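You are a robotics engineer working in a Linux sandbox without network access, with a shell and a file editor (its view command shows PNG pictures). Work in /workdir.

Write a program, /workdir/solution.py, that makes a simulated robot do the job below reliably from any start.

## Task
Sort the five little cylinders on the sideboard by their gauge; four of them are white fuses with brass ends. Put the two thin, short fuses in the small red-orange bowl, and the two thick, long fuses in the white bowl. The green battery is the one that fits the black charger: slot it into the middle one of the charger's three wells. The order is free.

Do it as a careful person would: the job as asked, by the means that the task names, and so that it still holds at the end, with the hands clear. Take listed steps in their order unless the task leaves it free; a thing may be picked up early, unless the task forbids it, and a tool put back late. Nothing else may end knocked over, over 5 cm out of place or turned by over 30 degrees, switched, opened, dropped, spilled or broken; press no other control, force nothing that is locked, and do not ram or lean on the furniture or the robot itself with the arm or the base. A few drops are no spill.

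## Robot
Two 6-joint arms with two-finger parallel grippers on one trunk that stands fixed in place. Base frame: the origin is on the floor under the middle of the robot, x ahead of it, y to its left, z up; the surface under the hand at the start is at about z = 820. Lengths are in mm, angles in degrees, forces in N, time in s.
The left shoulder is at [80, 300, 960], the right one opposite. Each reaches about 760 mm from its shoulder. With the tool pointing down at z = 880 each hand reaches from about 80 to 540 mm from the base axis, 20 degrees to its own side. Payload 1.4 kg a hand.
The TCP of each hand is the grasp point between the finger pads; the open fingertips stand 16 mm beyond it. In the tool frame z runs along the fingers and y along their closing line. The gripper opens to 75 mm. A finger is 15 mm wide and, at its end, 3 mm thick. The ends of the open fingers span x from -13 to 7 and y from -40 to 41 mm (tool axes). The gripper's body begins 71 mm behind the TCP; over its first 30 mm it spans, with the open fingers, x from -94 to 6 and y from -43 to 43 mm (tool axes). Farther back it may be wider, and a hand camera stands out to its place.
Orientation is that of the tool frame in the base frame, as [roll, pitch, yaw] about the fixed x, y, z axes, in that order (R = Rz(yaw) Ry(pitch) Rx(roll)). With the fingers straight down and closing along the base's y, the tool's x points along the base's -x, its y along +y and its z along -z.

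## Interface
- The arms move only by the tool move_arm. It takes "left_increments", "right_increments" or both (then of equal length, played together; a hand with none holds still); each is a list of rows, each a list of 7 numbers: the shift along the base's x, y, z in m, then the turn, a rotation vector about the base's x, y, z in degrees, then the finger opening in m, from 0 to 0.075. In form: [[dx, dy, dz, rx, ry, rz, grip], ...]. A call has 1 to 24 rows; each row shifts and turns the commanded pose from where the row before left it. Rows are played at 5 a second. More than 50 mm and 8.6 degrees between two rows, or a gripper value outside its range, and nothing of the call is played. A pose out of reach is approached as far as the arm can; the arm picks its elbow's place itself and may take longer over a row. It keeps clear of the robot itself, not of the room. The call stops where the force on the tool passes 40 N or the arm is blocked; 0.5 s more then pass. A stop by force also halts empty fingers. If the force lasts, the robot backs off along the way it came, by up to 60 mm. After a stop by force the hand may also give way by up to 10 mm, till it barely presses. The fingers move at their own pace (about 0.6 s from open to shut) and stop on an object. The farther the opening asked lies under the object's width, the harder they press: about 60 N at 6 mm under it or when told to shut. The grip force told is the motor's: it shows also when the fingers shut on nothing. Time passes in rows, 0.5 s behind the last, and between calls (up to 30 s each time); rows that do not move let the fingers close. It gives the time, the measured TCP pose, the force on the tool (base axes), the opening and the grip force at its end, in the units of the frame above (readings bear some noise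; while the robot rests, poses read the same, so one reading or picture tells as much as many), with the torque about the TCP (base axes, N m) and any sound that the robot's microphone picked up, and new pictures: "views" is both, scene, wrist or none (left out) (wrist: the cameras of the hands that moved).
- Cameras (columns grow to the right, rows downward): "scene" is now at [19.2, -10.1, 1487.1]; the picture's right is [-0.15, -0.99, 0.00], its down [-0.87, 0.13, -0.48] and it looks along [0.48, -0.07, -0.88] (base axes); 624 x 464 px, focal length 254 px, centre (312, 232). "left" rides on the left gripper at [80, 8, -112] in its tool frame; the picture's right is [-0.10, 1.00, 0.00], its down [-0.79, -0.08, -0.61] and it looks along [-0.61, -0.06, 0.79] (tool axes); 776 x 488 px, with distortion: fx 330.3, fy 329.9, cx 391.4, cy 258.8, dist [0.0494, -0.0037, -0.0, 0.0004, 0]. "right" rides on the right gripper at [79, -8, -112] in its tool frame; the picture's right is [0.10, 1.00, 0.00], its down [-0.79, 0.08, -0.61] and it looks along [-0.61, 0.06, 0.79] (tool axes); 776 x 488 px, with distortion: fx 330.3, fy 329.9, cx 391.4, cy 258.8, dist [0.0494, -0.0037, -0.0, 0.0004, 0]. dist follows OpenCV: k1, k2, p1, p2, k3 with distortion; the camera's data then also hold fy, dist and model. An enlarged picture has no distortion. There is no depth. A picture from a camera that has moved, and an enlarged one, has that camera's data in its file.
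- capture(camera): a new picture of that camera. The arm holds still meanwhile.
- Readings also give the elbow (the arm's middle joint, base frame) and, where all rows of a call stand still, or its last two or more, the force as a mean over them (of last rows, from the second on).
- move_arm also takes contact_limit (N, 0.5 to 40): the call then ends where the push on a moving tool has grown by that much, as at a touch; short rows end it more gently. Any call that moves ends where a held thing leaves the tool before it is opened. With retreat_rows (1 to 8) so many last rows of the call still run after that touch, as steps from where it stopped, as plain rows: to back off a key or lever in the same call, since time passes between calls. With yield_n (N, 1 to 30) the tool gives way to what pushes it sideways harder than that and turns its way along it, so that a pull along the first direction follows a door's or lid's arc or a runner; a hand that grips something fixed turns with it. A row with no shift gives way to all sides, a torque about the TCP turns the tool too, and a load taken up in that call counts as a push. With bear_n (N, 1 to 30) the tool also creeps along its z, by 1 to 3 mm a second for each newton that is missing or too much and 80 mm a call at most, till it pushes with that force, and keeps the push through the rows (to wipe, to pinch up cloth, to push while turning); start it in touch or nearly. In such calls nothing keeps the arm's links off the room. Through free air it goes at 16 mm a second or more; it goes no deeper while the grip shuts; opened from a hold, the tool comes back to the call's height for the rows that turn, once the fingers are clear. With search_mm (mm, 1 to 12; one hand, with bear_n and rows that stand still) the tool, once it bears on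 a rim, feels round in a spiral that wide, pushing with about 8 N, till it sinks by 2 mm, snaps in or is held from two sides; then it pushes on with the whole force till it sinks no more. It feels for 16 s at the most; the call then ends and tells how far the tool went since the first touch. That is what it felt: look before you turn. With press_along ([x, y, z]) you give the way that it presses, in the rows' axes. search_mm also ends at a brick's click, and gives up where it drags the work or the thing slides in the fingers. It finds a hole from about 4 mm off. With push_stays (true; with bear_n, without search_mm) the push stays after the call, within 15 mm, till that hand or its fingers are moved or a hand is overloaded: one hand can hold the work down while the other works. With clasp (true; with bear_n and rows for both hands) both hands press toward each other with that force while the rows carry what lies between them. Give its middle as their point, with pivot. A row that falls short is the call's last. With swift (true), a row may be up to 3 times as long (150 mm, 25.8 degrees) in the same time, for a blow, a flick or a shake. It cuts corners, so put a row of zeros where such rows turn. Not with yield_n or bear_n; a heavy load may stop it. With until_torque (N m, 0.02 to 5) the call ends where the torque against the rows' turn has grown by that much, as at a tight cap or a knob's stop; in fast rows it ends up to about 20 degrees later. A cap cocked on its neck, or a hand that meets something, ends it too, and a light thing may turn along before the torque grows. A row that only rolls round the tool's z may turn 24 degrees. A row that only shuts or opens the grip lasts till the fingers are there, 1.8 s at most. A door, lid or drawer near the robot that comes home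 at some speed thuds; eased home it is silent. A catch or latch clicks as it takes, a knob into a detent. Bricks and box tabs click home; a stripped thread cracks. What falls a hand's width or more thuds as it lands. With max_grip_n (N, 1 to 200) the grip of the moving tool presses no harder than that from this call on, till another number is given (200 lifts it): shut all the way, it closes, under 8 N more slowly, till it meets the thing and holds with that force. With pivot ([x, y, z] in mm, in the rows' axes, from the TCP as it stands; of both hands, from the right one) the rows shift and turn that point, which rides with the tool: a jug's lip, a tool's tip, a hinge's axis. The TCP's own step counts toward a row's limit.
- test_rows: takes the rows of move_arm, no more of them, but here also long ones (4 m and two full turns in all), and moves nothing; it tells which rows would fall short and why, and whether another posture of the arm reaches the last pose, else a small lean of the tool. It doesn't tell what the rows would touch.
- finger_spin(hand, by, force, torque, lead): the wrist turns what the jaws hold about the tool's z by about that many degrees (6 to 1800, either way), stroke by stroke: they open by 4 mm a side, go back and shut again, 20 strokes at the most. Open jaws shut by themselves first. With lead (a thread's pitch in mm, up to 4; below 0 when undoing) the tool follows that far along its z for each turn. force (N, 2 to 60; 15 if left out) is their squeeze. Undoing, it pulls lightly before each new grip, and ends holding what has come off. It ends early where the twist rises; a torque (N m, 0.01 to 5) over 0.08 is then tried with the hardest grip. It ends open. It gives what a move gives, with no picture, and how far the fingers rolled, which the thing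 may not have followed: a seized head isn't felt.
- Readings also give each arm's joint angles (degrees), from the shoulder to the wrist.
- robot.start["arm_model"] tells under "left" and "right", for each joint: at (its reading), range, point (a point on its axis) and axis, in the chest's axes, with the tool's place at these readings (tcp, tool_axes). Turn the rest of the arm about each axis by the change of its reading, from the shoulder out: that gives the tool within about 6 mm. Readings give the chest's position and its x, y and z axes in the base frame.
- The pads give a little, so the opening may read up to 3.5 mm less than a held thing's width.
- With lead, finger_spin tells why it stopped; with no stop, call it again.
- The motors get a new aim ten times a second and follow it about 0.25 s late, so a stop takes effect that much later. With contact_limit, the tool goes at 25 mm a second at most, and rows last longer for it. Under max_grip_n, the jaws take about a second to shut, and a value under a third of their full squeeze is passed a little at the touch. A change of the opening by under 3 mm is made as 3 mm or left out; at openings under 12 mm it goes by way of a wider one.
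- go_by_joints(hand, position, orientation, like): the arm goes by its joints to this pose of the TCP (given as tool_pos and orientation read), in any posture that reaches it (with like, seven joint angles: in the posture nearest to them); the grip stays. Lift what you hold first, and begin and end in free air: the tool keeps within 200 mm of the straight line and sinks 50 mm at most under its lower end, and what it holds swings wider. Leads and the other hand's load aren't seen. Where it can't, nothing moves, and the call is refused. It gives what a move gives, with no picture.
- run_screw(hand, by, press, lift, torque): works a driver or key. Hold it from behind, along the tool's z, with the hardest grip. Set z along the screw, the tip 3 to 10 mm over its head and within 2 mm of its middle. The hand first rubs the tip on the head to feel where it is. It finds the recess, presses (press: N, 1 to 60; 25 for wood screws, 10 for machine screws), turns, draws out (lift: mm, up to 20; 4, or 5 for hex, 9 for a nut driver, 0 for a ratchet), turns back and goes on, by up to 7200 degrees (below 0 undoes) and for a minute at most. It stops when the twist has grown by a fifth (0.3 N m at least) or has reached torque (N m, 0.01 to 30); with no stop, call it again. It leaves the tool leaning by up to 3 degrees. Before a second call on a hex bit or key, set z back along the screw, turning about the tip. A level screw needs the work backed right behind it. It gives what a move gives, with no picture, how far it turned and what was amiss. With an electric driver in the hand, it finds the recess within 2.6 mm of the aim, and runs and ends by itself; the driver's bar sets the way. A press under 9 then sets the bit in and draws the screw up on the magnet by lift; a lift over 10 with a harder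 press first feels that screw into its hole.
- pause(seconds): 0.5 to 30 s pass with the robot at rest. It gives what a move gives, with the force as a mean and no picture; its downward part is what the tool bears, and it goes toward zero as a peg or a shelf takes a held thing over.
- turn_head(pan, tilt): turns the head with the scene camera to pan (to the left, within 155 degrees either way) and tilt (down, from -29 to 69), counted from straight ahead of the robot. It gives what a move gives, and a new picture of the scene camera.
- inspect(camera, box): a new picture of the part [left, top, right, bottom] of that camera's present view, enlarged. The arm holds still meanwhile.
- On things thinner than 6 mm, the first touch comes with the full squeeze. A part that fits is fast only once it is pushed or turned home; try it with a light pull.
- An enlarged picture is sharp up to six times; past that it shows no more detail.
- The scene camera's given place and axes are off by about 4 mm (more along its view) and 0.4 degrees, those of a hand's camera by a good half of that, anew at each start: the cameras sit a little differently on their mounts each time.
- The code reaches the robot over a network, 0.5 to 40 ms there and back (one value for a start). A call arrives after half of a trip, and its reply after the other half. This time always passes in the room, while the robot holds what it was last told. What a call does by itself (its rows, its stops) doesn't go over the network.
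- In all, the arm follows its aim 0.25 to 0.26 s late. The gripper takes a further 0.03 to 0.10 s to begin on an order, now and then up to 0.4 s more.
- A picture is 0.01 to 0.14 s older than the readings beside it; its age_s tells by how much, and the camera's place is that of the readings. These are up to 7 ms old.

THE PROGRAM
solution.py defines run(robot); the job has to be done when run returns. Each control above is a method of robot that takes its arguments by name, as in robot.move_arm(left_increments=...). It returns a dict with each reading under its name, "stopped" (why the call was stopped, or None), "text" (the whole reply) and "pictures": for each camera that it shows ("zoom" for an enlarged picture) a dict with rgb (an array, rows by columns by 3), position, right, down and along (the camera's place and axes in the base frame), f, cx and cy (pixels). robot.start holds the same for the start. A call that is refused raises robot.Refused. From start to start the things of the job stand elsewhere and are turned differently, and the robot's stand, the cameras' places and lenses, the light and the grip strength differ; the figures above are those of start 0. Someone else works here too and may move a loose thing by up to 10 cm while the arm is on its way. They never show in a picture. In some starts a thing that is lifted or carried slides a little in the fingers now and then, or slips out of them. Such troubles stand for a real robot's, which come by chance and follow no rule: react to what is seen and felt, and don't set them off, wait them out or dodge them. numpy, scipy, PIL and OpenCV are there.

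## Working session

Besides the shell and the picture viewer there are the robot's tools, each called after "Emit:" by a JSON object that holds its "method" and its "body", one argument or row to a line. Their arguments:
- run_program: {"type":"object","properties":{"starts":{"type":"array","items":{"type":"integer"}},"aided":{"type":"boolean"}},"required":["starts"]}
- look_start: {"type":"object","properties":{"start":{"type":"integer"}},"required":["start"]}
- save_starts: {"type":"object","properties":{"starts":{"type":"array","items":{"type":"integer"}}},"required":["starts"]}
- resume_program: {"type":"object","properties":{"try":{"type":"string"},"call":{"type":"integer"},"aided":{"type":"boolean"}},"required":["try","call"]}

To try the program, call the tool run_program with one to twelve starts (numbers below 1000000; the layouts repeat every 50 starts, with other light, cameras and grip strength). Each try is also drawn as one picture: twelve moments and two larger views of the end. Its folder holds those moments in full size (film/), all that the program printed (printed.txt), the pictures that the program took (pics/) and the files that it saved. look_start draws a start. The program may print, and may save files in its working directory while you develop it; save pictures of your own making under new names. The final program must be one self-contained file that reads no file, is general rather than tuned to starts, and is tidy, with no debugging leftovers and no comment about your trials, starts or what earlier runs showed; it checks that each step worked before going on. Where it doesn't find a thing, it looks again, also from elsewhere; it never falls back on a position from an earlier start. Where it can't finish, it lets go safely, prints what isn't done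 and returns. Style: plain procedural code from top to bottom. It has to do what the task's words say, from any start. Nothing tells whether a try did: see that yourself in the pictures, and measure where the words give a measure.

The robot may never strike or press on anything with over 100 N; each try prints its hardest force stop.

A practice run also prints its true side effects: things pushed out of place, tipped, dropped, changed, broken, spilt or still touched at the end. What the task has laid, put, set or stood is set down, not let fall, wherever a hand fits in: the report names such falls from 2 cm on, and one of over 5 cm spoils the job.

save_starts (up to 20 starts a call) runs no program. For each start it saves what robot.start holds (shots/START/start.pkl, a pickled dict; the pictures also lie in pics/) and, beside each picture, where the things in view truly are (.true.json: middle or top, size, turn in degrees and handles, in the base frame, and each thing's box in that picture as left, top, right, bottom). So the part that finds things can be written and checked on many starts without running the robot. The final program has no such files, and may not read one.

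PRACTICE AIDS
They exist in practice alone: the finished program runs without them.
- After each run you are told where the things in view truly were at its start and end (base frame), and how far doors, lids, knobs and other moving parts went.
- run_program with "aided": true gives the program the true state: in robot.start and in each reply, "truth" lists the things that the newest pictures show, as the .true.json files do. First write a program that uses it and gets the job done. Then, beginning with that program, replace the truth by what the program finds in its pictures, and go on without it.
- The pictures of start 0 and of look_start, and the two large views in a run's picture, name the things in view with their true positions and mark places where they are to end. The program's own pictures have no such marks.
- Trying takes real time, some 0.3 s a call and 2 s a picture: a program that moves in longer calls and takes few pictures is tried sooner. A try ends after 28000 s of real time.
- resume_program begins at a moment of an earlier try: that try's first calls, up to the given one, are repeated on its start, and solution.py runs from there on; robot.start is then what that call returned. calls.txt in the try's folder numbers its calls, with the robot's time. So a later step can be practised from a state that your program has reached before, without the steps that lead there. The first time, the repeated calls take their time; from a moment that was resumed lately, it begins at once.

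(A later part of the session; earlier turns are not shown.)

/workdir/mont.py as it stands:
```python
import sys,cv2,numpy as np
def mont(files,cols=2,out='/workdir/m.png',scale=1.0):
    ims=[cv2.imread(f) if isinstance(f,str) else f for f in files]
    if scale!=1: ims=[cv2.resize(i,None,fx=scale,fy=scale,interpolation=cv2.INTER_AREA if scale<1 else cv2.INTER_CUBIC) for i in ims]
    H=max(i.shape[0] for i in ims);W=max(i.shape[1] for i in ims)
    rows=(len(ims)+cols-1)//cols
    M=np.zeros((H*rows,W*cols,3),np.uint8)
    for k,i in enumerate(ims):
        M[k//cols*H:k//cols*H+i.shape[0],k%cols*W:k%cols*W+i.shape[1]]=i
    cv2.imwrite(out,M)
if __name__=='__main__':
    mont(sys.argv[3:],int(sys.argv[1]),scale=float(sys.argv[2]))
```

Emit:
{"method": "run_program", "body": {
  "starts": [0,1,8,11],
  "aided": true
}}

```text
start 0: the program ran to its end; ended at 95 s after 73 calls; force stops 0; side effects: none; picture: runs/005_start0/film.png
truly, at the start (base frame, mm): 30 A cartridge fuse middle [430.0, -138.0, 827.0], turned 7.0 degrees; salsa bowl middle [451.0, -296.0, 842.0], turned -140.0 degrees; 30 A cartridge fuse middle [478.0, -65.0, 827.0], turned -3.0 degrees; 60 A cartridge fuse middle [515.0, -171.0, 830.0], turned -75.0 degrees; soup bowl middle [473.0, 263.0, 852.0], turned 18.0 degrees; 60 A cartridge fuse middle [492.0, 106.0, 830.0], turned -92.0 degrees; rechargeable battery middle [535.0, -95.0, 845.0], turned -120.0 degrees; charger well 2 top [650.0, 20.0, 832.0], turned -90.0 degrees; key card middle [490.0, 530.0, 821.0], turned 102.0 degrees; games drawer middle [546.0, -90.0, 713.0], slid to 0.0 (shut 0.0, open 312.0); router middle [730.0, -280.0, 905.0], turned -90.0 degrees; sideboard top drawer middle [537.0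, 417.0, 652.0], slid to 0.0 (shut 0.0, open 312.0); charger switch middle [612.0, 0.0, 863.0], slid to 0.0 (shut 0.0, open 14.0); safe door middle [520.0, -640.0, 942.0], turned to 0.0 degrees (shut 0.0, open 100.0); mosquito vaporiser middle [680.0, 240.0, 835.0], turned -90.0 degrees; bedding drawer middle [545.0, -607.0, 713.0], slid to 0.0 (shut 0.0, open 312.0)
truly, at the end (base frame, mm): 30 A cartridge fuse middle [430.0, -138.0, 827.0], turned 7.0 degrees; salsa bowl middle [451.0, -296.0, 842.0], turned -140.0 degrees; 30 A cartridge fuse middle [478.0, -65.0, 827.0], turned -3.0 degrees; 60 A cartridge fuse middle [515.0, -171.0, 830.0], turned -75.0 degrees; soup bowl middle [473.0, 263.0, 852.0], turned 18.0 degrees; 60 A cartridge fuse middle [492.0, 106.0, 830.0], turned -92.0 degrees; rechargeable battery middle [535.0, -95.0, 845.0], turned -120.0 degrees; charger well 2 top [650.0, 20.0, 832.0], turned -90.0 degrees; safe key 1 middle [509.0, -576.0, 970.0], slid to -0.0 (shut 0.0, open 2.0); safe key 4 middle [509.0, -576.0, 938.0], slid to -0.0 (shut 0.0, open 2.0); key card middle [490.0, 530.0, 821.0], turned 102.0 degrees; safe key 7 middle [509.0, -576.0, 906.0], slid to -0.0 (shut 0.0, open 2.0); safe key 2 middle [509.0, -610.0, 970.0], slid to -0.0 (shut 0.0, open 2.0); safe key C middle [509.0, -576.0, 874.0], slid to -0.0 (shut 0.0, open 2.0); safe key 5 middle [509.0, -610.0, 938.0], slid to -0.0 (shut 0.0, open 2.0); safe key 8 middle [509.0, -610.0, 906.0], slid to -0.0 (shut 0.0, open 2.0)
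truly, parts that move: games drawer slides from 0 (shut) to 312 (open) mm: 0 at the start, 0 to 0 on the way, 0 at the end; sideboard top drawer slides from 0 (shut) to 312 (open) mm: 0 at the start, 0 to 0 on the way, 0 at the end; charger switch slides from 0 (shut) to 14 (open) mm: 0 at the start, 0 to 0 on the way, 0 at the end; safe door turns from 0 (shut) to 100 (open) degrees: 0 at the start, 0 to 0 on the way, 0 at the end; bedding drawer slides from 0 (shut) to 312 (open) mm: 0 at the start, 0 to 0 on the way, 0 at the end; safe key 1 slides from 0 (shut) to 2 (open) mm: -0 at the start, -0 to -0 on the way, -0 at the end; safe key 4 slides from 0 (shut) to 2 (open) mm: -0 at the start, -0 to -0 on the way, -0 at the end; safe key 7 slides from 0 (shut) to 2 (open) mm: -0 at the start, -0 to -0 on the way, -0 at the end
-0.2  5.8] [ 0.2 -0.3 -0.2] F [-4.2, -1.6, -0.5] None q [27.7 47.6 56.  21.  89.9  0. ] dq [ 0.  -0.4 -0.3  0.4  0.1  0.1] 61.9 
right  [ 413.6 -113.   980. ] err [ 2.1  2.7 -1.6] [ 0.1  0.2 -0.1] F [4.8, 2.6, 1.6] None q [28.  10.9 95.3 43.9 89.9  0.2] dq [ 0.1  0.9 -0.7 -0.1 -0.1  0.2] 64.2 
right park [ 230. -400. 1000.] err [ 0.4  0.2 -1.1] [0.2 0.2 0.1] F [-1.1, 2.3, -2.1] None q [-29.7 -15.5 112.7  73.2  88.3  -9.6] dq [ 0.1  0.2  0.1 -0.  -0.   0. ] 67.1 
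left cal [347.2  51.2 980. ] err [0.5 2.2 0.9] [-0.4 -0.3  0.7] F [-3.4, 5.1, -2.9] None q [40.6 24.  74.3 71.3 90.   0.3] dq [-0.3 -0.8  0.9 -0.5  0.   0.3] 70.2 
left cal [392.5  11.9 960. ] err [-1.   2.6  3.3] [-0.1  0.1  0.4] F [-8.2, 5.8, -3.2] None q [40.7 33.8 63.7 67.5 90.   0.2] dq [-0.2 -0.7  0.3  0.4  0.   0.2] 71.3 
left cal [407.6  -1.2 960. ] err [ 0.4  1.  -4.4] [0.1 0.8 0.5] F [2.0, -1.1, 0.3] None q [ 45.6  35.   64.7  65.9  90.8 -54.9] dq [-0.3  0.5 -0.   0.  -0.5  0.3] 73.7 
left cal [430.3 -20.9 960. ] err [ 0.5  1.3 -2.7] [-0.1  0.4  0.5] F [2.1, -2.1, 0.6] None q [ 46.3  35.   66.1  64.2  91.2 -94.3] dq [-0.2  0.2  0.2 -0.2 -0.3  0.3] 75.4 
left cal [407.6  -1.2 960. ] err [-0.1  0.  -4.7] [ 0.9  0.6 -0.7] F [5.7, -4.4, 2.1] None q [36.1 35.6 63.7 66.7 89.  54.6] dq [ 0.2  1.1 -1.   0.8  0.3 -0.6] 80.5 
left cal [430.3 -20.9 960. ] err [ 0.3  0.3 -1. ] [ 0.4 -0.  -0.7] F [4.8, -2.3, 1.6] None q [35.3 35.1 65.5 64.6 88.7 93.8] dq [ 0.   0.3 -0.4  0.2  0.2 -0.8] 82.3 
left cal [385.   18.4 950. ] err [ 1.   0.2 -2.9] [-0.   0.8  0.3] F [7.7, -4.9, 1.8] None q [ 42.4  23.6  83.9  50.5 100.5  24.8] dq [-0.3  0.7 -0.6  0.4 -0.5  0.2] 85.2 
left cal [385.   18.4 950. ] err [-1.   0.8  2.1] [ 0.  -0.3  0.3] F [-7.9, 4.3, -4.1] None q [ 39.2  22.3  84.8  50.   79.3 -24.3] dq [ 0.1 -0.6  0.3 -0.1  0.3  0.3] 87.4 
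left cal [362.3  38.1 950. ] err [ 0.5  0.2 -1.1] [ 0.5  0.4 -0.1] F [4.3, -2.4, 2.0] None q [ 40.8   3.6 114.1  22.8  90.   -0.2] dq [-0.1  0.4 -0.5  0.6  0.  -0.2] 89.0 
left cal [468.1 -53.6 950. ] err [-1.4  3.3  5.2] [-0.3 -0.4 -0.1] F [-10.3, 7.9, -4.9] None q [40.7 43.7 52.3 53.4 89.8 -0.2] dq [-0.2 -1.8  2.  -0.8 -0.2 -0.2] 90.5 
left cal [339.6  57.7 930. ] err [ 1.2  1.7 -0.5] [0.1 0.3 0.1] F [3.1, -3.5, 1.4] None q [ 40.5  -7.7 135.6   2.4  89.8  -0.1] dq [-0.4  0.1 -0.1  0.4 -0.2 -0.1] 92.2 
left park [ 230.  400. 1000.] err [ 1.4 -1.8 -1.2] [-0.3 -0.   0.1] F [-2.9, -3.2, -2.7] None q [-29.4 -15.6 112.8  73.   88.2  -9. ] dq [ 0.4  0.1  0.2 -0.2 -0.1  0.6] 95.3

start 1: the program ran to its end; ended at 98 s after 73 calls; force stops 0; side effects: none; picture: runs/005_start1/film.png
truly, at the start (base frame, mm): 30 A cartridge fuse middle [520.0, -57.0, 827.0], turned 31.0 degrees; salsa bowl middle [547.0, -332.0, 842.0], turned -30.0 degrees; 30 A cartridge fuse middle [469.0, 91.0, 827.0], turned -157.0 degrees; 60 A cartridge fuse middle [632.0, -139.0, 830.0], turned -175.0 degrees; soup bowl middle [549.0, 256.0, 852.0], turned 24.0 degrees; 60 A cartridge fuse middle [608.0, 118.0, 830.0], turned 157.0 degrees; rechargeable battery middle [580.0, -66.0, 845.0], turned 171.0 degrees; charger well 2 top [700.0, -30.0, 832.0], turned -90.0 degrees; key card middle [540.0, 480.0, 821.0], turned 102.0 degrees; vaporiser switch middle [674.0, 190.0, 832.0], slid to -0.0 (shut 0.0, open 8.0); games drawer middle [596.0, -140.0, 713.0], slid to 0.0 (shut 0.0, open 312.0); sideboard top drawer middle [587.0, 367.0, 652.0], slid to 0.0 (shut 0.0, open 312.0); mosquito vaporiser middle [730.0, 190.0, 835.0], turned -90.0 degrees; charger switch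 middle [662.0, -50.0, 863.0], slid to 0.0 (shut 0.0, open 14.0); router middle [780.0, -330.0, 905.0], turned -90.0 degrees; dynamo torch middle [747.0, 431.0, 840.0], turned -100.0 degrees
truly, at the end (base frame, mm): 30 A cartridge fuse middle [520.0, -57.0, 827.0], turned 31.0 degrees; salsa bowl middle [547.0, -332.0, 842.0], turned -30.0 degrees; 30 A cartridge fuse middle [469.0, 91.0, 827.0], turned -157.0 degrees; 60 A cartridge fuse middle [632.0, -139.0, 830.0], turned -175.0 degrees; soup bowl middle [549.0, 256.0, 852.0], turned 24.0 degrees; 60 A cartridge fuse middle [608.0, 118.0, 830.0], turned 157.0 degrees; rechargeable battery middle [580.0, -66.0, 845.0], turned 171.0 degrees; charger well 2 top [700.0, -30.0, 832.0], turned -90.0 degrees; key card middle [540.0, 480.0, 821.0], turned 102.0 degrees; safe key 1 middle [559.0, -626.0, 970.0], slid to -0.0 (shut 0.0, open 2.0); safe key 4 middle [559.0, -626.0, 938.0], slid to -0.0 (shut 0.0, open 2.0); safe key 7 middle [559.0, -626.0, 906.0], slid to -0.0 (shut 0.0, open 2.0); safe key C middle [559.0, -626.0, 874.0], slid to -0.0 (shut 0.0, open 2.0); safe key 2 middle [559.0, -660.0, 970.0], slid to -0.0 (shut 0.0, open 2.0); safe key 5 middle [559.0, -660.0, 938.0], slid to -0.0 (shut 0.0, open 2.0); safe key 8 middle [559.0, -660.0, 906.0], slid to -0.0 (shut 0.0, open 2.0)
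truly, parts that move: vaporiser switch slides from 0 (shut) to 8 (open) mm: -0 at the start, -0 to -0 on the way, -0 at the end; games drawer slides from 0 (shut) to 312 (open) mm: 0 at the start, 0 to 0 on the way, 0 at the end; sideboard top drawer slides from 0 (shut) to 312 (open) mm: 0 at the start, 0 to 0 on the way, 0 at the end; charger switch slides from 0 (shut) to 14 (open) mm: 0 at the start, 0 to 0 on the way, 0 at the end; safe door turns from 0 (shut) to 100 (open) degrees: 0 at the start, 0 to 0 on the way, 0 at the end; bedding drawer slides from 0 (shut) to 312 (open) mm: 0 at the start, 0 to 0 on the way, 0 at the end; safe key 1 slides from 0 (shut) to 2 (open) mm: -0 at the start, -0 to -0 on the way, -0 at the end; safe key 4 slides from 0 (shut) to 2 (open) mm: -0 at the start, -0 to -0 on the way, -0 at the end
3 6. ] [ 0.3 -0.5 -0.1] F [-3.5, -0.4, 0.1] None q [29.9 47.9 55.7 20.9 90.   0. ] dq [ 0.1 -0.1 -0.6  0.3  0.2  0.1] 64.2 
right  [ 406.5 -100.2  980. ] err [ 4.8  3.  -1.2] [ 0.  -0.2  0.1] F [5.5, 1.9, 1.7] None q [30.  11.  95.1 43.6 90.  -0.1] dq [ 0.   1.  -0.9 -0.4  0.  -0.1] 66.5 
right park [ 230. -400. 1000.] err [ 1.5 -0.2 -1.1] [-0.3 -0.2  0.1] F [-3.3, 3.3, -4.0] None q [-29.4 -15.8 112.9  72.7  88.5  -9.4] dq [ 0.4 -0.1  0.3 -0.5  0.2  0.2] 69.5 
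left cal [383.1 100.  980. ] err [1.  2.4 0.2] [-0.2 -0.3  0.6] F [-4.5, 4.2, -2.8] None q [31.3 24.3 74.  71.4 90.   0.2] dq [-0.5 -0.5  0.6 -0.4  0.   0.2] 72.5 
left cal [434.1  68.4 960. ] err [-1.9  2.8  1.6] [0.1 0.2 0.4] F [-3.6, 2.2, -0.4] None q [31.6 33.8 64.2 67.2 90.   0.1] dq [-0.2 -0.7  0.8  0.1  0.   0.1] 73.6 
left cal [451.1  57.9 960. ] err [ 1.   0.1 -4.9] [-0.1  0.7  0.4] F [0.7, -0.6, -0.7] None q [ 36.5  35.1  64.6  65.8  90.8 -54.9] dq [-0.2  0.6 -0.1 -0.1 -0.5  0.3] 76.0 
left cal [476.6  42.1 960. ] err [ 0.7 -0.3 -1.1] [-0.2  0.2  0.2] F [7.0, -5.1, 2.4] None q [ 37.3  35.1  65.6  64.4  91.3 -94.4] dq [-0.1  0.3 -0.3  0.  -0.2  0.2] 77.8 
left cal [451.1  57.9 960. ] err [ 1.4 -0.2 -5.7] [ 0.6  0.6 -0.5] F [7.4, -4.4, 2.6] None q [26.8 35.7 63.9 66.3 88.9 54.7] dq [ 0.   1.2 -0.8  0.4  0.2 -0.5] 83.0 
left cal [476.6  42.1 960. ] err [ 0.5  1.3 -4.9] [ 0.4  0.5 -0.2] F [-3.1, 0.9, -2.1] None q [26.  35.5 65.7 64.5 88.6 94.2] dq [-0.1  0.7 -0.2  0.1  0.1 -0.4] 84.8 
left cal [425.6  73.7 950. ] err [ 1.3 -0.1 -4. ] [0.2 0.9 0.2] F [6.4, -4.9, 2.8] None q [ 33.4  23.9  83.7  50.6 100.7  24.7] dq [-0.2  1.  -0.8  0.5 -0.3  0.1] 87.7 
left cal [425.6  73.7 950. ] err [-0.5  0.3 -0.7] [ 0.1 -0.2  0.1] F [-0.6, 0.8, -0.3] None q [ 30.   22.6  85.   49.7  79.4 -24.5] dq [ 0.1 -0.3  0.5 -0.4  0.4  0.1] 89.9 
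left cal [400.1  89.5 950. ] err [ 1.7  0.8 -1.7] [ 0.1  0.4 -0.2] F [6.1, -2.9, 0.9] None q [ 31.4   3.8 114.2  22.4  89.6  -0.4] dq [-0.4  0.6 -0.4  0.2 -0.4 -0.4] 91.4 
left cal [519.2  15.8 950. ] err [-0.3  1.4  3.8] [-0.4 -0.5 -0.2] F [-10.0, 5.8, -4.0] None q [31.6 44.3 51.7 53.4 89.7 -0.3] dq [-0.2 -1.2  1.4 -0.8 -0.3 -0.3] 93.0 
left cal [374.6 105.3 930. ] err [ 2.4  0.3 -1.2] [ 0.   0.3 -0.2] F [4.1, -1.7, 1.0] None q [ 31.3  -7.1 135.3   2.1  89.4  -0.3] dq [-0.5  0.7 -0.4  0.1 -0.6 -0.3] 94.8 
left park [ 230.  400. 1000.] err [-0.7 -1.1 -1.9] [-0.2 -0.2 -0.3] F [-2.4, -2.6, -2.8] None q [-29.9 -16.1 113.3  72.9  87.9  -9.9] dq [-0.1 -0.4  0.7 -0.3 -0.4 -0.3] 97.7

start 8: the program ran to its end; ended at 97 s after 73 calls; force stops 0; side effects: none; picture: runs/005_start8/film.png
truly, at the start (base frame, mm): 30 A cartridge fuse middle [480.0, -117.0, 827.0], turned 145.0 degrees; salsa bowl middle [502.0, -269.0, 842.0], turned -112.0 degrees; 30 A cartridge fuse middle [452.0, 33.0, 827.0], turned 45.0 degrees; 60 A cartridge fuse middle [627.0, -142.0, 830.0], turned 145.0 degrees; soup bowl middle [489.0, 249.0, 852.0], turned 129.0 degrees; 60 A cartridge fuse middle [536.0, 45.0, 830.0], turned -176.0 degrees; rechargeable battery middle [493.0, -22.0, 845.0], turned 77.0 degrees; charger well 2 top [650.0, -30.0, 832.0], turned -90.0 degrees; key card middle [490.0, 480.0, 821.0], turned 102.0 degrees; games drawer middle [546.0, -140.0, 713.0], slid to 0.0 (shut 0.0, open 312.0); sideboard top drawer middle [537.0, 367.0, 652.0], slid to 0.0 (shut 0.0, open 312.0); mosquito vaporiser middle [680.0, 190.0, 835.0], turned -90.0 degrees; router middle [730.0, -330.0, 905.0], turned -90.0 degrees; charger switch middle [612.0,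 -50.0, 863.0], slid to 0.0 (shut 0.0, open 14.0); battery charger middle [640.0, -30.0, 838.0], turned -90.0 degrees; mosquito vaporiser cord middle [793.0, 200.0, 884.0]
truly, at the end (base frame, mm): 30 A cartridge fuse middle [480.0, -117.0, 827.0], turned 145.0 degrees; salsa bowl middle [502.0, -269.0, 842.0], turned -112.0 degrees; 30 A cartridge fuse middle [452.0, 33.0, 827.0], turned 45.0 degrees; 60 A cartridge fuse middle [627.0, -142.0, 830.0], turned 145.0 degrees; soup bowl middle [489.0, 249.0, 852.0], turned 129.0 degrees; 60 A cartridge fuse middle [536.0, 45.0, 830.0], turned -176.0 degrees; rechargeable battery middle [493.0, -22.0, 845.0], turned 77.0 degrees; charger well 2 top [650.0, -30.0, 832.0], turned -90.0 degrees; key card middle [490.0, 480.0, 821.0], turned 102.0 degrees; safe key 1 middle [509.0, -626.0, 970.0], slid to -0.0 (shut 0.0, open 2.0); safe key 4 middle [509.0, -626.0, 938.0], slid to -0.0 (shut 0.0, open 2.0); safe key 7 middle [509.0, -626.0, 906.0], slid to -0.0 (shut 0.0, open 2.0); safe key C middle [509.0, -626.0, 874.0], slid to -0.0 (shut 0.0, open 2.0); safe key 2 middle [509.0, -660.0, 970.0], slid to -0.0 (shut 0.0, open 2.0); safe key 5 middle [509.0, -660.0, 938.0], slid to -0.0 (shut 0.0, open 2.0); safe key 8 middle [509.0, -660.0, 906.0], slid to -0.0 (shut 0.0, open 2.0)
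truly, parts that move: games drawer slides from 0 (shut) to 312 (open) mm: 0 at the start, 0 to 0 on the way, 0 at the end; sideboard top drawer slides from 0 (shut) to 312 (open) mm: 0 at the start, 0 to 0 on the way, 0 at the end; charger switch slides from 0 (shut) to 14 (open) mm: 0 at the start, 0 to 0 on the way, 0 at the end; safe door turns from 0 (shut) to 100 (open) degrees: 0 at the start, 0 to 0 on the way, 0 at the end; bedding drawer slides from 0 (shut) to 312 (open) mm: 0 at the start, 0 to 0 on the way, 0 at the end; safe key 1 slides from 0 (shut) to 2 (open) mm: -0 at the start, -0 to -0 on the way, -0 at the end; safe key 4 slides from 0 (shut) to 2 (open) mm: -0 at the start, -0 to -0 on the way, -0 at the end; safe key 7 slides from 0 (shut) to 2 (open) mm: -0 at the start, -0 to -0 on the way, -0 at the end
[-0.1  2.3  5.2] [ 0.1 -0.4 -0.4] F [-4.2, -1.2, -0.7] None q [29.6 47.9 55.6 21.  90.5  0.3] dq [ 0.3 -0.1 -0.7  0.4  0.7  0.4] 62.9 
right  [ 408.  -102.7  980. ] err [ 4.3  1.4 -0.3] [ 0.  -0.2  0.1] F [1.3, 0.1, -1.5] None q [29.5 10.8 95.2 43.8 90.  -0.2] dq [-0.   0.8 -0.8 -0.2  0.  -0.2] 65.3 
right park [ 230. -400. 1000.] err [1.2 0.  0.8] [-0.3 -0.1 -0.2] F [-3.2, 3.2, -3.8] None q [-29.5 -15.7 112.4  73.2  88.6  -9.2] dq [ 0.3  0.  -0.2 -0.   0.3  0.4] 68.5 
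left cal [364.8  73.1 980. ] err [-0.3  2.1  1.8] [ 0.1 -0.5  0.5] F [-7.0, 5.4, -3.5] None q [36.6 24.  74.1 71.6 90.4  0.3] dq [-0.1 -0.8  0.7 -0.2  0.4  0.3] 71.4 
left cal [413.   37.3 960. ] err [0.1 2.8 1.4] [ 0.  -0.1  0.4] F [3.9, -2.7, 1.9] None q [36.4 34.  63.8 67.1 90.1  0.1] dq [-0.3 -0.5  0.4 -0.   0.1  0.1] 72.6 
left cal [429.   25.3 960. ] err [-0.2  0.6 -5.1] [0.1 0.6 0.3] F [1.7, -1.8, -0.2] None q [ 41.5  34.9  65.   65.7  91.  -54.9] dq [-0.1  0.4  0.3 -0.2 -0.3  0.3] 75.0 
left cal [453.1   7.4 960. ] err [ 0.   1.5 -1.4] [-0.1  0.4  0.3] F [1.4, -1.3, 0.8] None q [ 42.1  34.9  66.   64.4  91.2 -94.3] dq [-0.2  0.1  0.1  0.  -0.3  0.3] 76.7 
left cal [429.   25.3 960. ] err [ 0.4  0.4 -6.3] [ 0.7  0.3 -0.3] F [0.4, 0.5, 0.0] None q [31.8 35.2 64.7 65.8 89.  54.9] dq [ 0.1  0.7 -0.  -0.1  0.3 -0.3] 81.9 
left cal [453.1   7.4 960. ] err [ 0.3  0.4 -2.1] [ 0.4  0.1 -0.2] F [6.3, -5.1, 1.9] None q [31.  35.2 65.6 64.6 88.7 94.3] dq [-0.   0.4 -0.3  0.2  0.2 -0.3] 83.6 
left cal [404.9  43.3 950. ] err [ 1.6  1.4 -4. ] [0.1 1.1 0.5] F [6.5, -5.0, 1.2] None q [ 38.   23.9  83.6  50.9 100.5  24.9] dq [-0.5  1.  -0.9  0.8 -0.5  0.3] 86.5 
left cal [404.9  43.3 950. ] err [ 0.6  1.3 -0.3] [-0.  -0.3  0.4] F [-0.2, -1.0, 0.7] None q [ 34.7  22.5  85.2  49.5  79.3 -24.4] dq [-0.1 -0.4  0.7 -0.6  0.3  0.2] 88.7 
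left cal [380.9  61.2 950. ] err [ 2.1  1.1 -2.8] [ 0.2  0.5 -0.2] F [6.9, -2.8, 2.0] None q [ 36.1   3.9 114.3  22.4  89.4  -0.5] dq [-0.6  0.7 -0.3  0.2 -0.6 -0.5] 90.2 
left cal [493.2 -22.4 950. ] err [1.8 2.5 4.3] [-0.5 -0.6 -0.2] F [-11.2, 8.9, -3.5] None q [36.3 44.5 51.2 53.5 89.7 -0.5] dq [-0.4 -1.   0.9 -0.7 -0.3 -0.5] 91.8 
left cal [356.8  79.1 930. ] err [ 2.2  1.2 -1.5] [0.4 0.4 0.1] F [4.4, -4.4, 0.9] None q [ 36.3  -7.1 135.2   2.5  89.9  -0.2] dq [-0.4  0.7 -0.5  0.5 -0.1 -0.2] 93.6 
left park [ 230.  400. 1000.] err [ 1.7 -1.6 -1.2] [-0.3 -0.3 -0.3] F [-1.7, -3.2, -3.3] None q [-29.5 -15.8 112.9  72.8  87.9  -9.5] dq [ 0.3 -0.1  0.3 -0.4 -0.4  0.1] 96.6

start 11: the program ran to its end; ended at 96 s after 73 calls; force stops 0; side effects: none; picture: runs/005_start11/film.png
truly, at the start (base frame, mm): 30 A cartridge fuse middle [457.0, -53.0, 827.0], turned 39.0 degrees; salsa bowl middle [476.0, -221.0, 842.0], turned 174.0 degrees; 30 A cartridge fuse middle [452.0, 46.0, 827.0], turned -101.0 degrees; 60 A cartridge fuse middle [535.0, -60.0, 830.0], turned -67.0 degrees; soup bowl middle [482.0, 232.0, 852.0], turned -3.0 degrees; 60 A cartridge fuse middle [512.0, 26.0, 830.0], turned -6.0 degrees; rechargeable battery middle [437.0, 2.0, 845.0], turned 66.0 degrees; charger well 2 top [650.0, 20.0, 832.0], turned -90.0 degrees; key card middle [490.0, 530.0, 821.0], turned 102.0 degrees; mosquito vaporiser middle [680.0, 240.0, 835.0], turned -90.0 degrees; sideboard top drawer middle [537.0, 417.0, 652.0], slid to 0.0 (shut 0.0, open 312.0); games drawer middle [546.0, -90.0, 713.0], slid to 0.0 (shut 0.0, open 312.0); router middle [730.0, -280.0, 905.0], turned -90.0 degrees; router switch middle [727.0, -330.0, 869.0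], slid to 14.0 (shut 0.0, open 14.0); dynamo torch middle [697.0, 481.0, 840.0], turned -100.0 degrees; charger switch middle [612.0, 0.0, 863.0], slid to 0.0 (shut 0.0, open 14.0)
truly, at the end (base frame, mm): 30 A cartridge fuse middle [457.0, -53.0, 827.0], turned 39.0 degrees; salsa bowl middle [476.0, -221.0, 842.0], turned 174.0 degrees; 30 A cartridge fuse middle [452.0, 46.0, 827.0], turned -101.0 degrees; 60 A cartridge fuse middle [535.0, -60.0, 830.0], turned -67.0 degrees; soup bowl middle [482.0, 232.0, 852.0], turned -3.0 degrees; 60 A cartridge fuse middle [512.0, 26.0, 830.0], turned -6.0 degrees; rechargeable battery middle [437.0, 2.0, 845.0], turned 66.0 degrees; charger well 2 top [650.0, 20.0, 832.0], turned -90.0 degrees; safe key 1 middle [509.0, -576.0, 970.0], slid to -0.0 (shut 0.0, open 2.0); safe key 4 middle [509.0, -576.0, 938.0], slid to -0.0 (shut 0.0, open 2.0); key card middle [490.0, 530.0, 821.0], turned 102.0 degrees; safe key 7 middle [509.0, -576.0, 906.0], slid to -0.0 (shut 0.0, open 2.0); safe key 2 middle [509.0, -610.0, 970.0], slid to -0.0 (shut 0.0, open 2.0); safe key C middle [509.0, -576.0, 874.0], slid to -0.0 (shut 0.0, open 2.0); safe key 5 middle [509.0, -610.0, 938.0], slid to -0.0 (shut 0.0, open 2.0); safe key 8 middle [509.0, -610.0, 906.0], slid to -0.0 (shut 0.0, open 2.0)
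truly, parts that move: sideboard top drawer slides from 0 (shut) to 312 (open) mm: 0 at the start, 0 to 0 on the way, 0 at the end; games drawer slides from 0 (shut) to 312 (open) mm: 0 at the start, 0 to 0 on the way, 0 at the end; router switch slides from 0 (shut) to 14 (open) mm: 14 at the start, 14 to 14 on the way, 14 at the end; charger switch slides from 0 (shut) to 14 (open) mm: 0 at the start, 0 to 0 on the way, 0 at the end; safe door turns from 0 (shut) to 100 (open) degrees: 0 at the start, 0 to 0 on the way, 0 at the end; bedding drawer slides from 0 (shut) to 312 (open) mm: 0 at the start, 0 to 0 on the way, 0 at the end; safe key 1 slides from 0 (shut) to 2 (open) mm: -0 at the start, -0 to -0 on the way, -0 at the end; safe key 4 slides from 0 (shut) to 2 (open) mm: -0 at the start, -0 to -0 on the way, -0 at the end
err [-1.7  3.6  5.1] [ 0.4 -0.3 -0.5] F [-2.3, -2.0, 0.3] None q [35.2 47.8 55.9 20.8 90.6  0.5] dq [ 0.5 -0.2 -0.4  0.2  0.8  0.6] 62.9 
right  [388. -71. 980.] err [ 1.8  4.  -1.8] [-0.1  0.1  0.2] F [6.2, 3.5, 2.3] None q [35.3 10.9 95.3 43.8 90.2  0.2] dq [ 0.4  0.9 -0.7 -0.2  0.2  0.2] 65.2 
right park [ 230. -400. 1000.] err [-1.9  3.3 -2.3] [-0.3  0.2 -0.3] F [1.4, 1.2, -0.5] None q [-28.9 -16.5 113.7  72.9  88.9  -8.6] dq [ 0.9 -0.8  1.1 -0.3  0.6  1. ] 68.3 
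left cal [366.1  74.9 980. ] err [-1.1  2.7  0.8] [-0.2 -0.3  0.6] F [-4.8, 2.8, -3.5] None q [36.1 23.8 74.6 71.2 90.1  0.4] dq [-0.2 -1.   1.2 -0.6  0.1  0.4] 71.4 
left cal [414.5  39.3 960. ] err [-3.4  2.3  1.3] [0.2 0.2 0.2] F [-7.6, 5.8, -4.4] None q [36.4 33.7 64.2 67.3 90.1  0.2] dq [ 0.1 -0.8  0.8  0.2  0.1  0.2] 72.6 
left cal [430.6  27.5 960. ] err [-0.2  2.4 -3.6] [0.2 0.8 0.5] F [-5.2, 4.1, -3.4] None q [ 41.   34.9  64.8  66.2  91.  -55. ] dq [-0.3  0.4  0.1  0.3 -0.3  0.2] 74.9 
left cal [454.8   9.7 960. ] err [-0.2  0.9 -0.3] [-0.2  0.2  0.5] F [0.5, 0.4, -0.1] None q [ 41.8  34.8  65.9  64.4  91.3 -94.2] dq [-0.2 -0.   0.   0.  -0.2  0.4] 76.7 
left cal [430.6  27.5 960. ] err [-2.2  0.1 -5. ] [ 0.5  0.7 -0.4] F [1.1, -1.0, 0.3] None q [31.5 34.9 65.1 65.9 88.7 54.9] dq [ 0.1  0.4  0.4  0.  -0.  -0.3] 81.8 
left cal [454.8   9.7 960. ] err [-3.3 -0.9 -2.1] [ 0.2  0.4 -0.4] F [-1.1, 0.6, -1.1] None q [31.  34.7 66.5 64.3 88.5 94.4] dq [ 0.3 -0.1  0.6 -0.1 -0.  -0.2] 83.5 
left cal [406.4  45.3 950. ] err [-1.1  1.9 -4.1] [0.2 0.9 0.3] F [0.2, -1.5, 0.2] None q [ 37.9  23.2  84.6  50.4 100.7  24.9] dq [-0.3  0.3  0.1  0.3 -0.3  0.3] 86.5 
left cal [406.4  45.3 950. ] err [-2.3  0.6  1. ] [-0.2 -0.1  0.2] F [-4.5, 1.9, -2.6] None q [ 34.6  22.1  85.3  49.7  79.1 -24.3] dq [ 0.1 -0.8  0.8 -0.4  0.1  0.3] 88.6 
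left cal [382.3  63.  950. ] err [-0.7  1.7 -1.2] [0.1 0.5 0. ] F [6.5, -2.4, 2.2] None q [ 36.    3.3 114.5  22.7  89.7  -0.1] dq [-0.3  0.1 -0.1  0.5 -0.3 -0.1] 90.2 
left cal [495.  -19.9 950. ] err [-2.1  2.9  4.7] [-0.3 -0.4  0.2] F [-9.8, 7.8, -4.1] None q [36.2 43.8 52.4 53.3 90.1  0.1] dq [-0.1 -1.7  2.1 -0.9  0.1  0.1] 91.7 
left cal [358.1  80.8 930. ] err [1.6 0.7 0.5] [ 0.   0.2 -0. ] F [5.2, -2.1, 1.5] None q [ 35.9  -7.6 135.3   2.4  89.6  -0.2] dq [-0.4  0.2 -0.4  0.4 -0.4 -0.2] 93.5 
left park [ 230.  400. 1000.] err [-1.2 -0.8 -2.2] [-0.4 -0.   0. ] F [-1.9, -5.2, -2.8] None q [-30.  -16.  113.3  73.   88.   -9.7] dq [-0.2 -0.3  0.7 -0.2 -0.3 -0.1] 96.4
```

```bash
cd /workdir; ls runs; cat runs/*5_start0/printed.txt
```

```text
002_start1
004_start0
005_start0
005_start1
005_start11
005_start8
left  [306.  302.6 975.3] err [-2.1 -0.1 -3.5] [-0.   0.8 -0. ] F [-0.5, 0.2, -2.7] None q [ -0.3   4.1 102.4  74.2  90.4  -0.2] dq [-0.   0.3  0.7 -0.2  0.   0.1] 1.4 
left park [ 230.  400. 1000.] err [0.8 0.8 0.7] [ 0.4  0.1 -0. ] F [0.9, -1.8, 0.4] None q [-29.6 -15.5 112.3  73.3  88.7  -9.5] dq [ 0.2  0.2 -0.3  0.1  0.4  0.1] 2.9 
right  [ 398.9 -297.9  974.5] err [-1.8  0.1 -5.7] [-0.   1.1  0.1] F [-3.2, 0.4, -3.3] None q [ 0.3 25.  76.6 78.9 89.8 -0.3] dq [ 0.   0.6  0.6 -0.2  0.  -0.1] 4.2 
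right park [ 230. -400. 1000.] err [ 2.1 -2.2  1.8] [-0.6  0.3 -0.1] F [2.6, 0.7, -0.1] None q [-29.4 -15.1 111.7  73.5  89.1  -9.3] dq [ 0.4  0.6 -0.9  0.3  0.8  0.3] 6.1 
right cal [ 395.9 -122.4  980. ] err [-0.4 -3.6  0.8] [ 0.1 -0.3 -0.5] F [-6.2, -3.5, -3.4] None q [27.4 23.9 74.5 71.3 90.1  0. ] dq [-0.5 -0.9  1.1 -0.5  0.1 -0. ] 10.0 
right cal [449.  -94.3 960. ] err [-1.1 -3.7  1.4] [-0.1  0.  -0.2] F [-8.0, -5.0, -4.3] None q [27.5 33.9 64.  67.3 90.1 -0.1] dq [-0.4 -0.6  0.6  0.2  0.1 -0.1] 11.1 
right cal [466.6 -85.  960. ] err [-0.5 -1.1 -5. ] [-0.7  0.5  0.5] F [4.6, 2.9, 1.2] None q [22.9 35.1 64.7 66.  89.  54.6] dq [ 0.   0.6 -0.   0.1  0.3 -0.6] 13.4 
right cal [493.2 -70.9 960. ] err [-0.4 -1.1 -3.3] [-0.2  0.3  0.3] F [2.2, 1.7, 0.6] None q [22.1 35.1 66.2 64.2 88.4 94.2] dq [-0.1  0.3  0.3 -0.2 -0.1 -0.4] 15.3 
right cal [466.6 -85.  960. ] err [-0.7 -2.2 -5.9] [-0.3  1.  -0.3] F [4.3, 2.3, 0.0] None q [ 32.6  35.   65.   66.   91.  -55. ] dq [-0.2  0.5  0.3  0.1 -0.3  0.2] 20.4 
right cal [493.2 -70.9 960. ] err [-1.4 -1.3 -5.3] [-0.1  0.6 -0.4] F [-2.3, -2.1, -1.2] None q [ 33.4  34.9  66.8  63.9  91.3 -94.3] dq [-0.1  0.1  0.9 -0.5 -0.2  0.3] 22.1 
right cal [440.1 -99.  950. ] err [-0.6 -1.6 -3.3] [-0.9  0.5  0.1] F [7.6, 4.8, 1.7] None q [ 26.1  23.4  84.3  50.6  79.5 -25. ] dq [ 0.1  0.5 -0.2  0.5  0.5 -0.4] 25.1 
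right cal [440.1 -99.  950. ] err [-0.4 -1.8  1.7] [0.3 0.  0.4] F [-1.8, -1.9, -0.7] None q [ 29.4  22.4  84.8  50.1 100.5  24.1] dq [-0.3 -0.5  0.3  0.  -0.5 -0.5] 27.2 
right cal [ 413.6 -113.   950. ] err [-0.5 -0.5 -2.2] [-0.4  0.7 -0.2] F [5.4, 4.8, 1.5] None q [ 27.9   3.7 114.2  22.9  90.2   0.2] dq [ 0.   0.5 -0.4  0.7  0.2  0.2] 28.8 
right cal [537.4 -47.6 950. ] err [-0.4 -1.6  4.2] [ 0.3 -0.4  0.2] F [-10.8, -6.0, -2.7] None q [27.7 44.4 51.3 53.7 89.8 -0.2] dq [-0.2 -1.1  1.  -0.5 -0.2 -0.2] 30.4 
right cal [ 387.1 -127.   930. ] err [1.9 1.6 0.3] [-0.5  0.6 -0.2] F [3.6, 2.5, 0.3] None q [ 28.2  -6.9 134.4   3.3  90.5   0.1] dq [ 0.3  0.9 -1.3  1.3  0.5  0.1] 32.1 
right  [625.8  -0.8 960. ] err [ 0.7 -4.4  7.1] [ 0.1 -0.6  0.2] F [-12.6, -5.3, -2.2] None q [27.4 47.  56.9 20.5 89.5 -0.5] dq [-0.5 -1.   0.5 -0.1 -0.5 -0.5] 34.6 
right step [625.8  -0.8 958. ] err [ 0.8 -4.   9.6] [ 0.1 -0.6  0.2] F [-4.3, -2.7, -0.7] None q [27.5 47.  56.8 20.6 89.6 -0.5] dq [-0.4 -1.   0.   0.4 -0.4 -0.5] 35.3 
right step [625.8  -0.8 956. ] err [ 0.9 -4.1  6.9] [-0.1 -0.3  0.2] F [-1.8, -2.0, 2.0] None q [27.4 47.5 56.8 20.5 89.6 -0.5] dq [-0.5 -0.5 -0.4  0.8 -0.4 -0.5] 36.0 
right step [625.8  -0.8 954. ] err [ 0.8 -3.2  8.1] [-0.1 -0.3  0.2] F [-3.0, -2.4, 0.7] None q [27.5 47.6 56.8 20.4 89.6 -0.5] dq [-0.4 -0.5 -0.8  1.1 -0.4 -0.5] 36.8 
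right step [625.8  -0.8 952. ] err [ 0.6 -3.   7.2] [-0.1 -0.3  0.2] F [-5.1, -2.9, 0.7] None q [27.5 47.6 57.3 19.9 89.6 -0.5] dq [-0.4 -0.5 -0.8  1.  -0.4 -0.5] 37.5 
right step [625.8  -0.8 950. ] err [ 0.7 -3.1  7.2] [-0.1 -0.2  0.2] F [0.3, -0.5, 1.7] None q [27.5 47.6 57.8 19.5 89.6 -0.5] dq [-0.4 -0.5 -0.7  1.1 -0.4 -0.5] 38.2 
right step [625.8  -0.8 948. ] err [ 0.8 -3.4  8.9] [-0.1 -0.2  0.2] F [1.6, 0.6, 2.5] None q [27.5 47.6 57.8 19.4 89.6 -0.5] dq [-0.4 -0.5 -1.1  1.4 -0.4 -0.5] 38.9 
right step [625.8  -0.8 950. ] err [ 0.8 -2.9  7.1] [-0.1 -0.3  0.2] F [3.0, 1.0, 1.2] None q [27.5 47.6 57.8 19.4 89.6 -0.5] dq [-0.4 -0.5 -0.7  1.  -0.4 -0.5] 39.6 
right step [625.8  -0.8 952. ] err [ 1.  -3.1  5.2] [-0.1 -0.3  0.2] F [-8.2, -4.2, -1.8] None q [27.5 47.7 57.8 19.4 89.6 -0.5] dq [-0.4 -0.4 -0.3  0.5 -0.4 -0.5] 40.3 
right step [625.8  -0.8 954. ] err [ 0.7 -2.9  3.1] [-0.1 -0.3  0.3] F [-5.2, -3.4, -0.5] None q [27.5 47.7 57.7 19.5 89.6 -0.5] dq [-0.4 -0.4  0.1  0.2 -0.4 -0.5] 41.0 
right step [625.8  -0.8 956. ] err [ 1.4 -2.6  4.8] [-0.  -0.3  0.3] F [-6.6, -3.5, -0.5] None q [27.5 47.7 57.  20.  89.6 -0.5] dq [-0.4 -0.3 -0.2  0.3 -0.4 -0.5] 41.8 
right step [625.8  -0.8 958. ] err [ 0.9 -3.   2.5] [-0.1 -0.2  0.2] F [-4.8, -4.1, -1.6] None q [27.5 47.7 56.9 20.3 89.6 -0.5] dq [-0.4 -0.3  0.1  0.1 -0.4 -0.5] 42.5 
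right step [625.8  -0.8 960. ] err [ 1.6 -2.6  4.9] [-0.  -0.3  0.3] F [-5.7, -3.8, -1.6] None q [27.5 47.7 56.  21.  89.6 -0.5] dq [-0.4 -0.3 -0.4  0.4 -0.4 -0.5] 43.2 
right step [624.   -1.7 960. ] err [ 2. -2.  2.] [-0.2  0.   0.3] F [-1.9, -1.7, -0.2] None q [27.6 47.7 56.4 21.  89.6 -0.5] dq [-0.3  0.3 -1.1  0.9 -0.4 -0.5] 43.9 
right step [622.2  -2.7 960. ] err [ 2.2 -2.2 -2.9] [-0.4  0.6  0.3] F [11.6, 6.6, 1.9] None q [27.5 47.7 57.1 20.9 89.6 -0.5] dq [-0.4  0.9 -1.5  1.2 -0.4 -0.5] 44.6 
right step [620.5  -3.6 960. ] err [ 0.5 -2.8 -9.4] [-0.8  1.3  0.3] F [6.5, 1.7, 1.5] None q [27.6 47.3 58.8 20.4 89.6 -0.5] dq [-0.3  1.1 -0.8  1.2 -0.4 -0.5] 45.3 
right step [618.7  -4.5 960. ] err [ 1.  -2.8 -8.3] [-0.8  1.2  0.3] F [11.9, 6.4, 0.8] None q [27.5 46.7 59.7 20.  89.6 -0.5] dq [-0.4  1.1 -1.   1.3 -0.4 -0.5] 46.1 
right step [616.9  -5.5 960. ] err [ 0.9 -2.6 -8.2] [-0.8  1.2  0.3] F [2.8, 1.9, 0.4] None q [27.6 46.2 60.6 19.7 89.6 -0.5] dq [-0.3  1.2 -1.1  1.4 -0.4 -0.5] 46.9 
right step [615.2  -6.4 960. ] err [ 1.  -2.4 -9.1] [-0.8  1.3  0.3] F [8.0, 2.2, 0.5] None q [27.6 45.7 61.6 19.2 89.6 -0.4] dq [-0.3  1.3 -1.1  1.3 -0.4 -0.4] 47.6 
right step [616.9  -5.5 960. ] err [-0.8 -3.2 -9.4] [-0.8  1.3  0.3] F [0.0, -0.8, -2.0] None q [27.6 45.7 61.7 19.1 89.6 -0.4] dq [-0.3  0.7 -0.   0.8 -0.4 -0.4] 48.3 
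right step [618.7  -4.5 960. ] err [ 0.6 -2.1 -0.5] [-0.3  0.2  0.3] F [-4.9, -2.2, -2.6] None q [27.6 45.7 60.4 19.3 89.6 -0.4] dq [-0.3  0.1 -0.3  0.6 -0.4 -0.4] 49.0 
right step [620.5  -3.6 960. ] err [ 1.2 -1.6  6.6] [ 0.  -0.4  0.3] F [-6.7, -4.6, -1.5] None q [27.6 45.8 59.1 19.7 89.6 -0.4] dq [-0.3 -0.4 -0.5  0.5 -0.4 -0.4] 49.7 
right step [622.2  -2.7 960. ] err [ 0.8 -2.1  5.7] [-0.  -0.3  0.3] F [-7.8, -4.2, -1.3] None q [27.6 46.3 58.4 20.  89.6 -0.5] dq [-0.3 -0.5 -0.2  0.3 -0.4 -0.5] 50.4 
right step [624.   -1.7 960. ] err [ 1.3 -2.1  6.5] [ 0.1 -0.5  0.3] F [-7.0, -3.5, -2.1] None q [27.6 47.  57.  20.5 89.6 -0.5] dq [-0.3 -0.4 -0.5  0.4 -0.4 -0.5] 51.1 
right step [625.8  -0.8 960. ] err [ 1.2 -1.9  6.5] [ 0.1 -0.5  0.3] F [-6.6, -4.4, -1.4] None q [27.6 47.5 56.1 20.9 89.6 -0.5] dq [-0.3 -0.5 -0.3  0.3 -0.4 -0.5] 51.9 
right step [624.8   1.  960. ] err [ 1.4 -2.4  6.7] [ 0.2 -0.5  0.3] F [-4.2, -2.2, -0.5] None q [27.8 47.5 56.  20.9 89.7 -0.3] dq [-0.3 -0.5 -0.3  0.3 -0.5 -0.4] 52.6 
right step [623.9   2.7 960. ] err [ 1.2 -2.   6.4] [ 0.2 -0.5  0.4] F [-4.8, -3.3, -1.2] None q [28.  47.6 56.  20.9 89.8 -0.2] dq [-0.3 -0.4 -0.3  0.3 -0.6 -0.4] 53.3 
right step [623.    4.5 960. ] err [ 0.8 -1.4  6.5] [ 0.2 -0.4  0.5] F [-4.6, -3.5, -1.6] None q [28.2 47.6 56.  21.  89.9 -0.1] dq [-0.3 -0.4 -0.3  0.4 -0.6 -0.5] 54.0 
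right step [622.    6.3 960. ] err [ 1.3 -2.7  6.3] [ 0.1 -0.4  0.4] F [-4.4, -2.4, -0.8] None q [28.3 47.6 56.  21.  90.   0. ] dq [-0.4 -0.4 -0.3  0.4 -0.7 -0.5] 54.7 
right step [621.1   8.  960. ] err [ 1.1 -2.2  6.4] [ 0.2 -0.4  0.5] F [-4.0, -1.9, -1.4] None q [28.6 47.6 55.9 21.  90.2  0.1] dq [-0.4 -0.5 -0.4  0.3 -0.7 -0.5] 55.4 
right step [622.    6.3 960. ] err [ 0.7 -1.4  6.3] [ 0.2 -0.4  0.4] F [-4.1, -1.9, 0.8] None q [28.5 47.6 56.  21.  90.1  0.1] dq [-0.2 -0.4 -0.3  0.4 -0.6 -0.4] 56.1 
right step [623.    4.5 960. ] err [ 0.4 -0.9  6.6] [ 0.2 -0.4  0.3] F [0.3, 0.7, 0.8] None q [28.3 47.6 55.9 21.  90.1  0.1] dq [-0.2 -0.4 -0.4  0.4 -0.4 -0.3] 56.9 
right step [623.9   2.7 960. ] err [-0.2  0.1  5.5] [ 0.1 -0.3  0.3] F [-12.2, -6.1, -1.7] None q [28.3 47.7 55.9 21.1 90.1  0. ] dq [-0.  -0.3 -0.4  0.5 -0.3 -0.2] 57.6 
right step [624.8   1.  960. ] err [-0.1  0.6  5.9] [ 0.2 -0.4  0.1] F [-5.7, -3.0, -1.7] None q [28.1 47.6 56.  21.  90.   0. ] dq [ 0.  -0.4 -0.3  0.4 -0.2 -0.1] 58.3 
right step [625.8  -0.8 960. ] err [-0.2  0.2  5.7] [ 0.1 -0.3  0. ] F [-10.0, -4.5, -1.6] None q [27.9 47.7 56.  21.1 90.   0. ] dq [ 0.  -0.3 -0.4  0.5  0.   0. ] 59.0 
right step [626.7  -2.6 960. ] err [ 0.  -0.2  5.8] [ 0.2 -0.3 -0.1] F [-5.3, -2.6, -1.0] None q [27.7 47.6 56.  21.  89.9  0. ] dq [ 0.  -0.4 -0.3  0.4  0.1  0.1] 59.7 
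right step [626.7  -2.6 960. ] err [ 0.  -0.2  5.8] [ 0.2 -0.3 -0.2] F [-4.5, -0.7, -0.7] None q [27.7 47.6 56.  21.  89.9  0. ] dq [ 0.  -0.4 -0.3  0.4  0.1  0.1] 60.4 
right step [626.7  -2.6 960. ] err [ 0.1 -0.2  5.8] [ 0.2 -0.3 -0.2] F [-4.4, -2.1, -0.6] None q [27.7 47.6 56.  21.  89.9  0. ] dq [ 0.  -0.4 -0.3  0.4  0.1  0.1] 61.1 
right step [626.7  -2.6 960. ] err [ 0.1 -0.2  5.8] [ 0.2 -0.3 -0.2] F [-4.2, -1.6, -0.5] None q [27.7 47.6 56.  21.  89.9  0. ] dq [ 0.  -0.4 -0.3  0.4  0.1  0.1] 61.9 
right  [ 413.6 -113.   980. ] err [ 2.1  2.7 -1.6] [ 0.1  0.2 -0.1] F [4.8, 2.6, 1.6] None q [28.  10.9 95.3 43.9 89.9  0.2] dq [ 0.1  0.9 -0.7 -0.1 -0.1  0.2] 64.2 
right park [ 230. -400. 1000.] err [ 0.4  0.2 -1.1] [0.2 0.2 0.1] F [-1.1, 2.3, -2.1] None q [-29.7 -15.5 112.7  73.2  88.3  -9.6] dq [ 0.1  0.2  0.1 -0.  -0.   0. ] 67.1 
left cal [347.2  51.2 980. ] err [0.5 2.2 0.9] [-0.4 -0.3  0.7] F [-3.4, 5.1, -2.9] None q [40.6 24.  74.3 71.3 90.   0.3] dq [-0.3 -0.8  0.9 -0.5  0.   0.3] 70.2 
left cal [392.5  11.9 960. ] err [-1.   2.6  3.3] [-0.1  0.1  0.4] F [-8.2, 5.8, -3.2] None q [40.7 33.8 63.7 67.5 90.   0.2] dq [-0.2 -0.7  0.3  0.4  0.   0.2] 71.3 
left cal [407.6  -1.2 960. ] err [ 0.4  1.  -4.4] [0.1 0.8 0.5] F [2.0, -1.1, 0.3] None q [ 45.6  35.   64.7  65.9  90.8 -54.9] dq [-0.3  0.5 -0.   0.  -0.5  0.3] 73.7 
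left cal [430.3 -20.9 960. ] err [ 0.5  1.3 -2.7] [-0.1  0.4  0.5] F [2.1, -2.1, 0.6] None q [ 46.3  35.   66.1  64.2  91.2 -94.3] dq [-0.2  0.2  0.2 -0.2 -0.3  0.3] 75.4 
left cal [407.6  -1.2 960. ] err [-0.1  0.  -4.7] [ 0.9  0.6 -0.7] F [5.7, -4.4, 2.1] None q [36.1 35.6 63.7 66.7 89.  54.6] dq [ 0.2  1.1 -1.   0.8  0.3 -0.6] 80.5 
left cal [430.3 -20.9 960. ] err [ 0.3  0.3 -1. ] [ 0.4 -0.  -0.7] F [4.8, -2.3, 1.6] None q [35.3 35.1 65.5 64.6 88.7 93.8] dq [ 0.   0.3 -0.4  0.2  0.2 -0.8] 82.3 
left cal [385.   18.4 950. ] err [ 1.   0.2 -2.9] [-0.   0.8  0.3] F [7.7, -4.9, 1.8] None q [ 42.4  23.6  83.9  50.5 100.5  24.8] dq [-0.3  0.7 -0.6  0.4 -0.5  0.2] 85.2 
left cal [385.   18.4 950. ] err [-1.   0.8  2.1] [ 0.  -0.3  0.3] F [-7.9, 4.3, -4.1] None q [ 39.2  22.3  84.8  50.   79.3 -24.3] dq [ 0.1 -0.6  0.3 -0.1  0.3  0.3] 87.4 
left cal [362.3  38.1 950. ] err [ 0.5  0.2 -1.1] [ 0.5  0.4 -0.1] F [4.3, -2.4, 2.0] None q [ 40.8   3.6 114.1  22.8  90.   -0.2] dq [-0.1  0.4 -0.5  0.6  0.  -0.2] 89.0 
left cal [468.1 -53.6 950. ] err [-1.4  3.3  5.2] [-0.3 -0.4 -0.1] F [-10.3, 7.9, -4.9] None q [40.7 43.7 52.3 53.4 89.8 -0.2] dq [-0.2 -1.8  2.  -0.8 -0.2 -0.2] 90.5 
left cal [339.6  57.7 930. ] err [ 1.2  1.7 -0.5] [0.1 0.3 0.1] F [3.1, -3.5, 1.4] None q [ 40.5  -7.7 135.6   2.4  89.8  -0.1] dq [-0.4  0.1 -0.1  0.4 -0.2 -0.1] 92.2 
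left park [ 230.  400. 1000.] err [ 1.4 -1.8 -1.2] [-0.3 -0.   0.1] F [-2.9, -3.2, -2.7] None q [-29.4 -15.6 112.8  73.   88.2  -9. ] dq [ 0.4  0.1  0.2 -0.2 -0.1  0.6] 95.3 
```

```bash
cd /workdir; F=""; for s in 0 1 8 11; do F="$F $(ls runs/005_start$s/pics/*zoom.png | sed -n '1p;2p;4p')"; done; python3 mont.py 3 1 $F; cp m.png m2.png; F=""; for s in 0 1 8 11; do F="$F $(ls runs/005_start$s/pics/*right.png | sed -n '3p;5p;10p')"; done; python3 mont.py 3 0.8 $F
```

```text
(no output)
```

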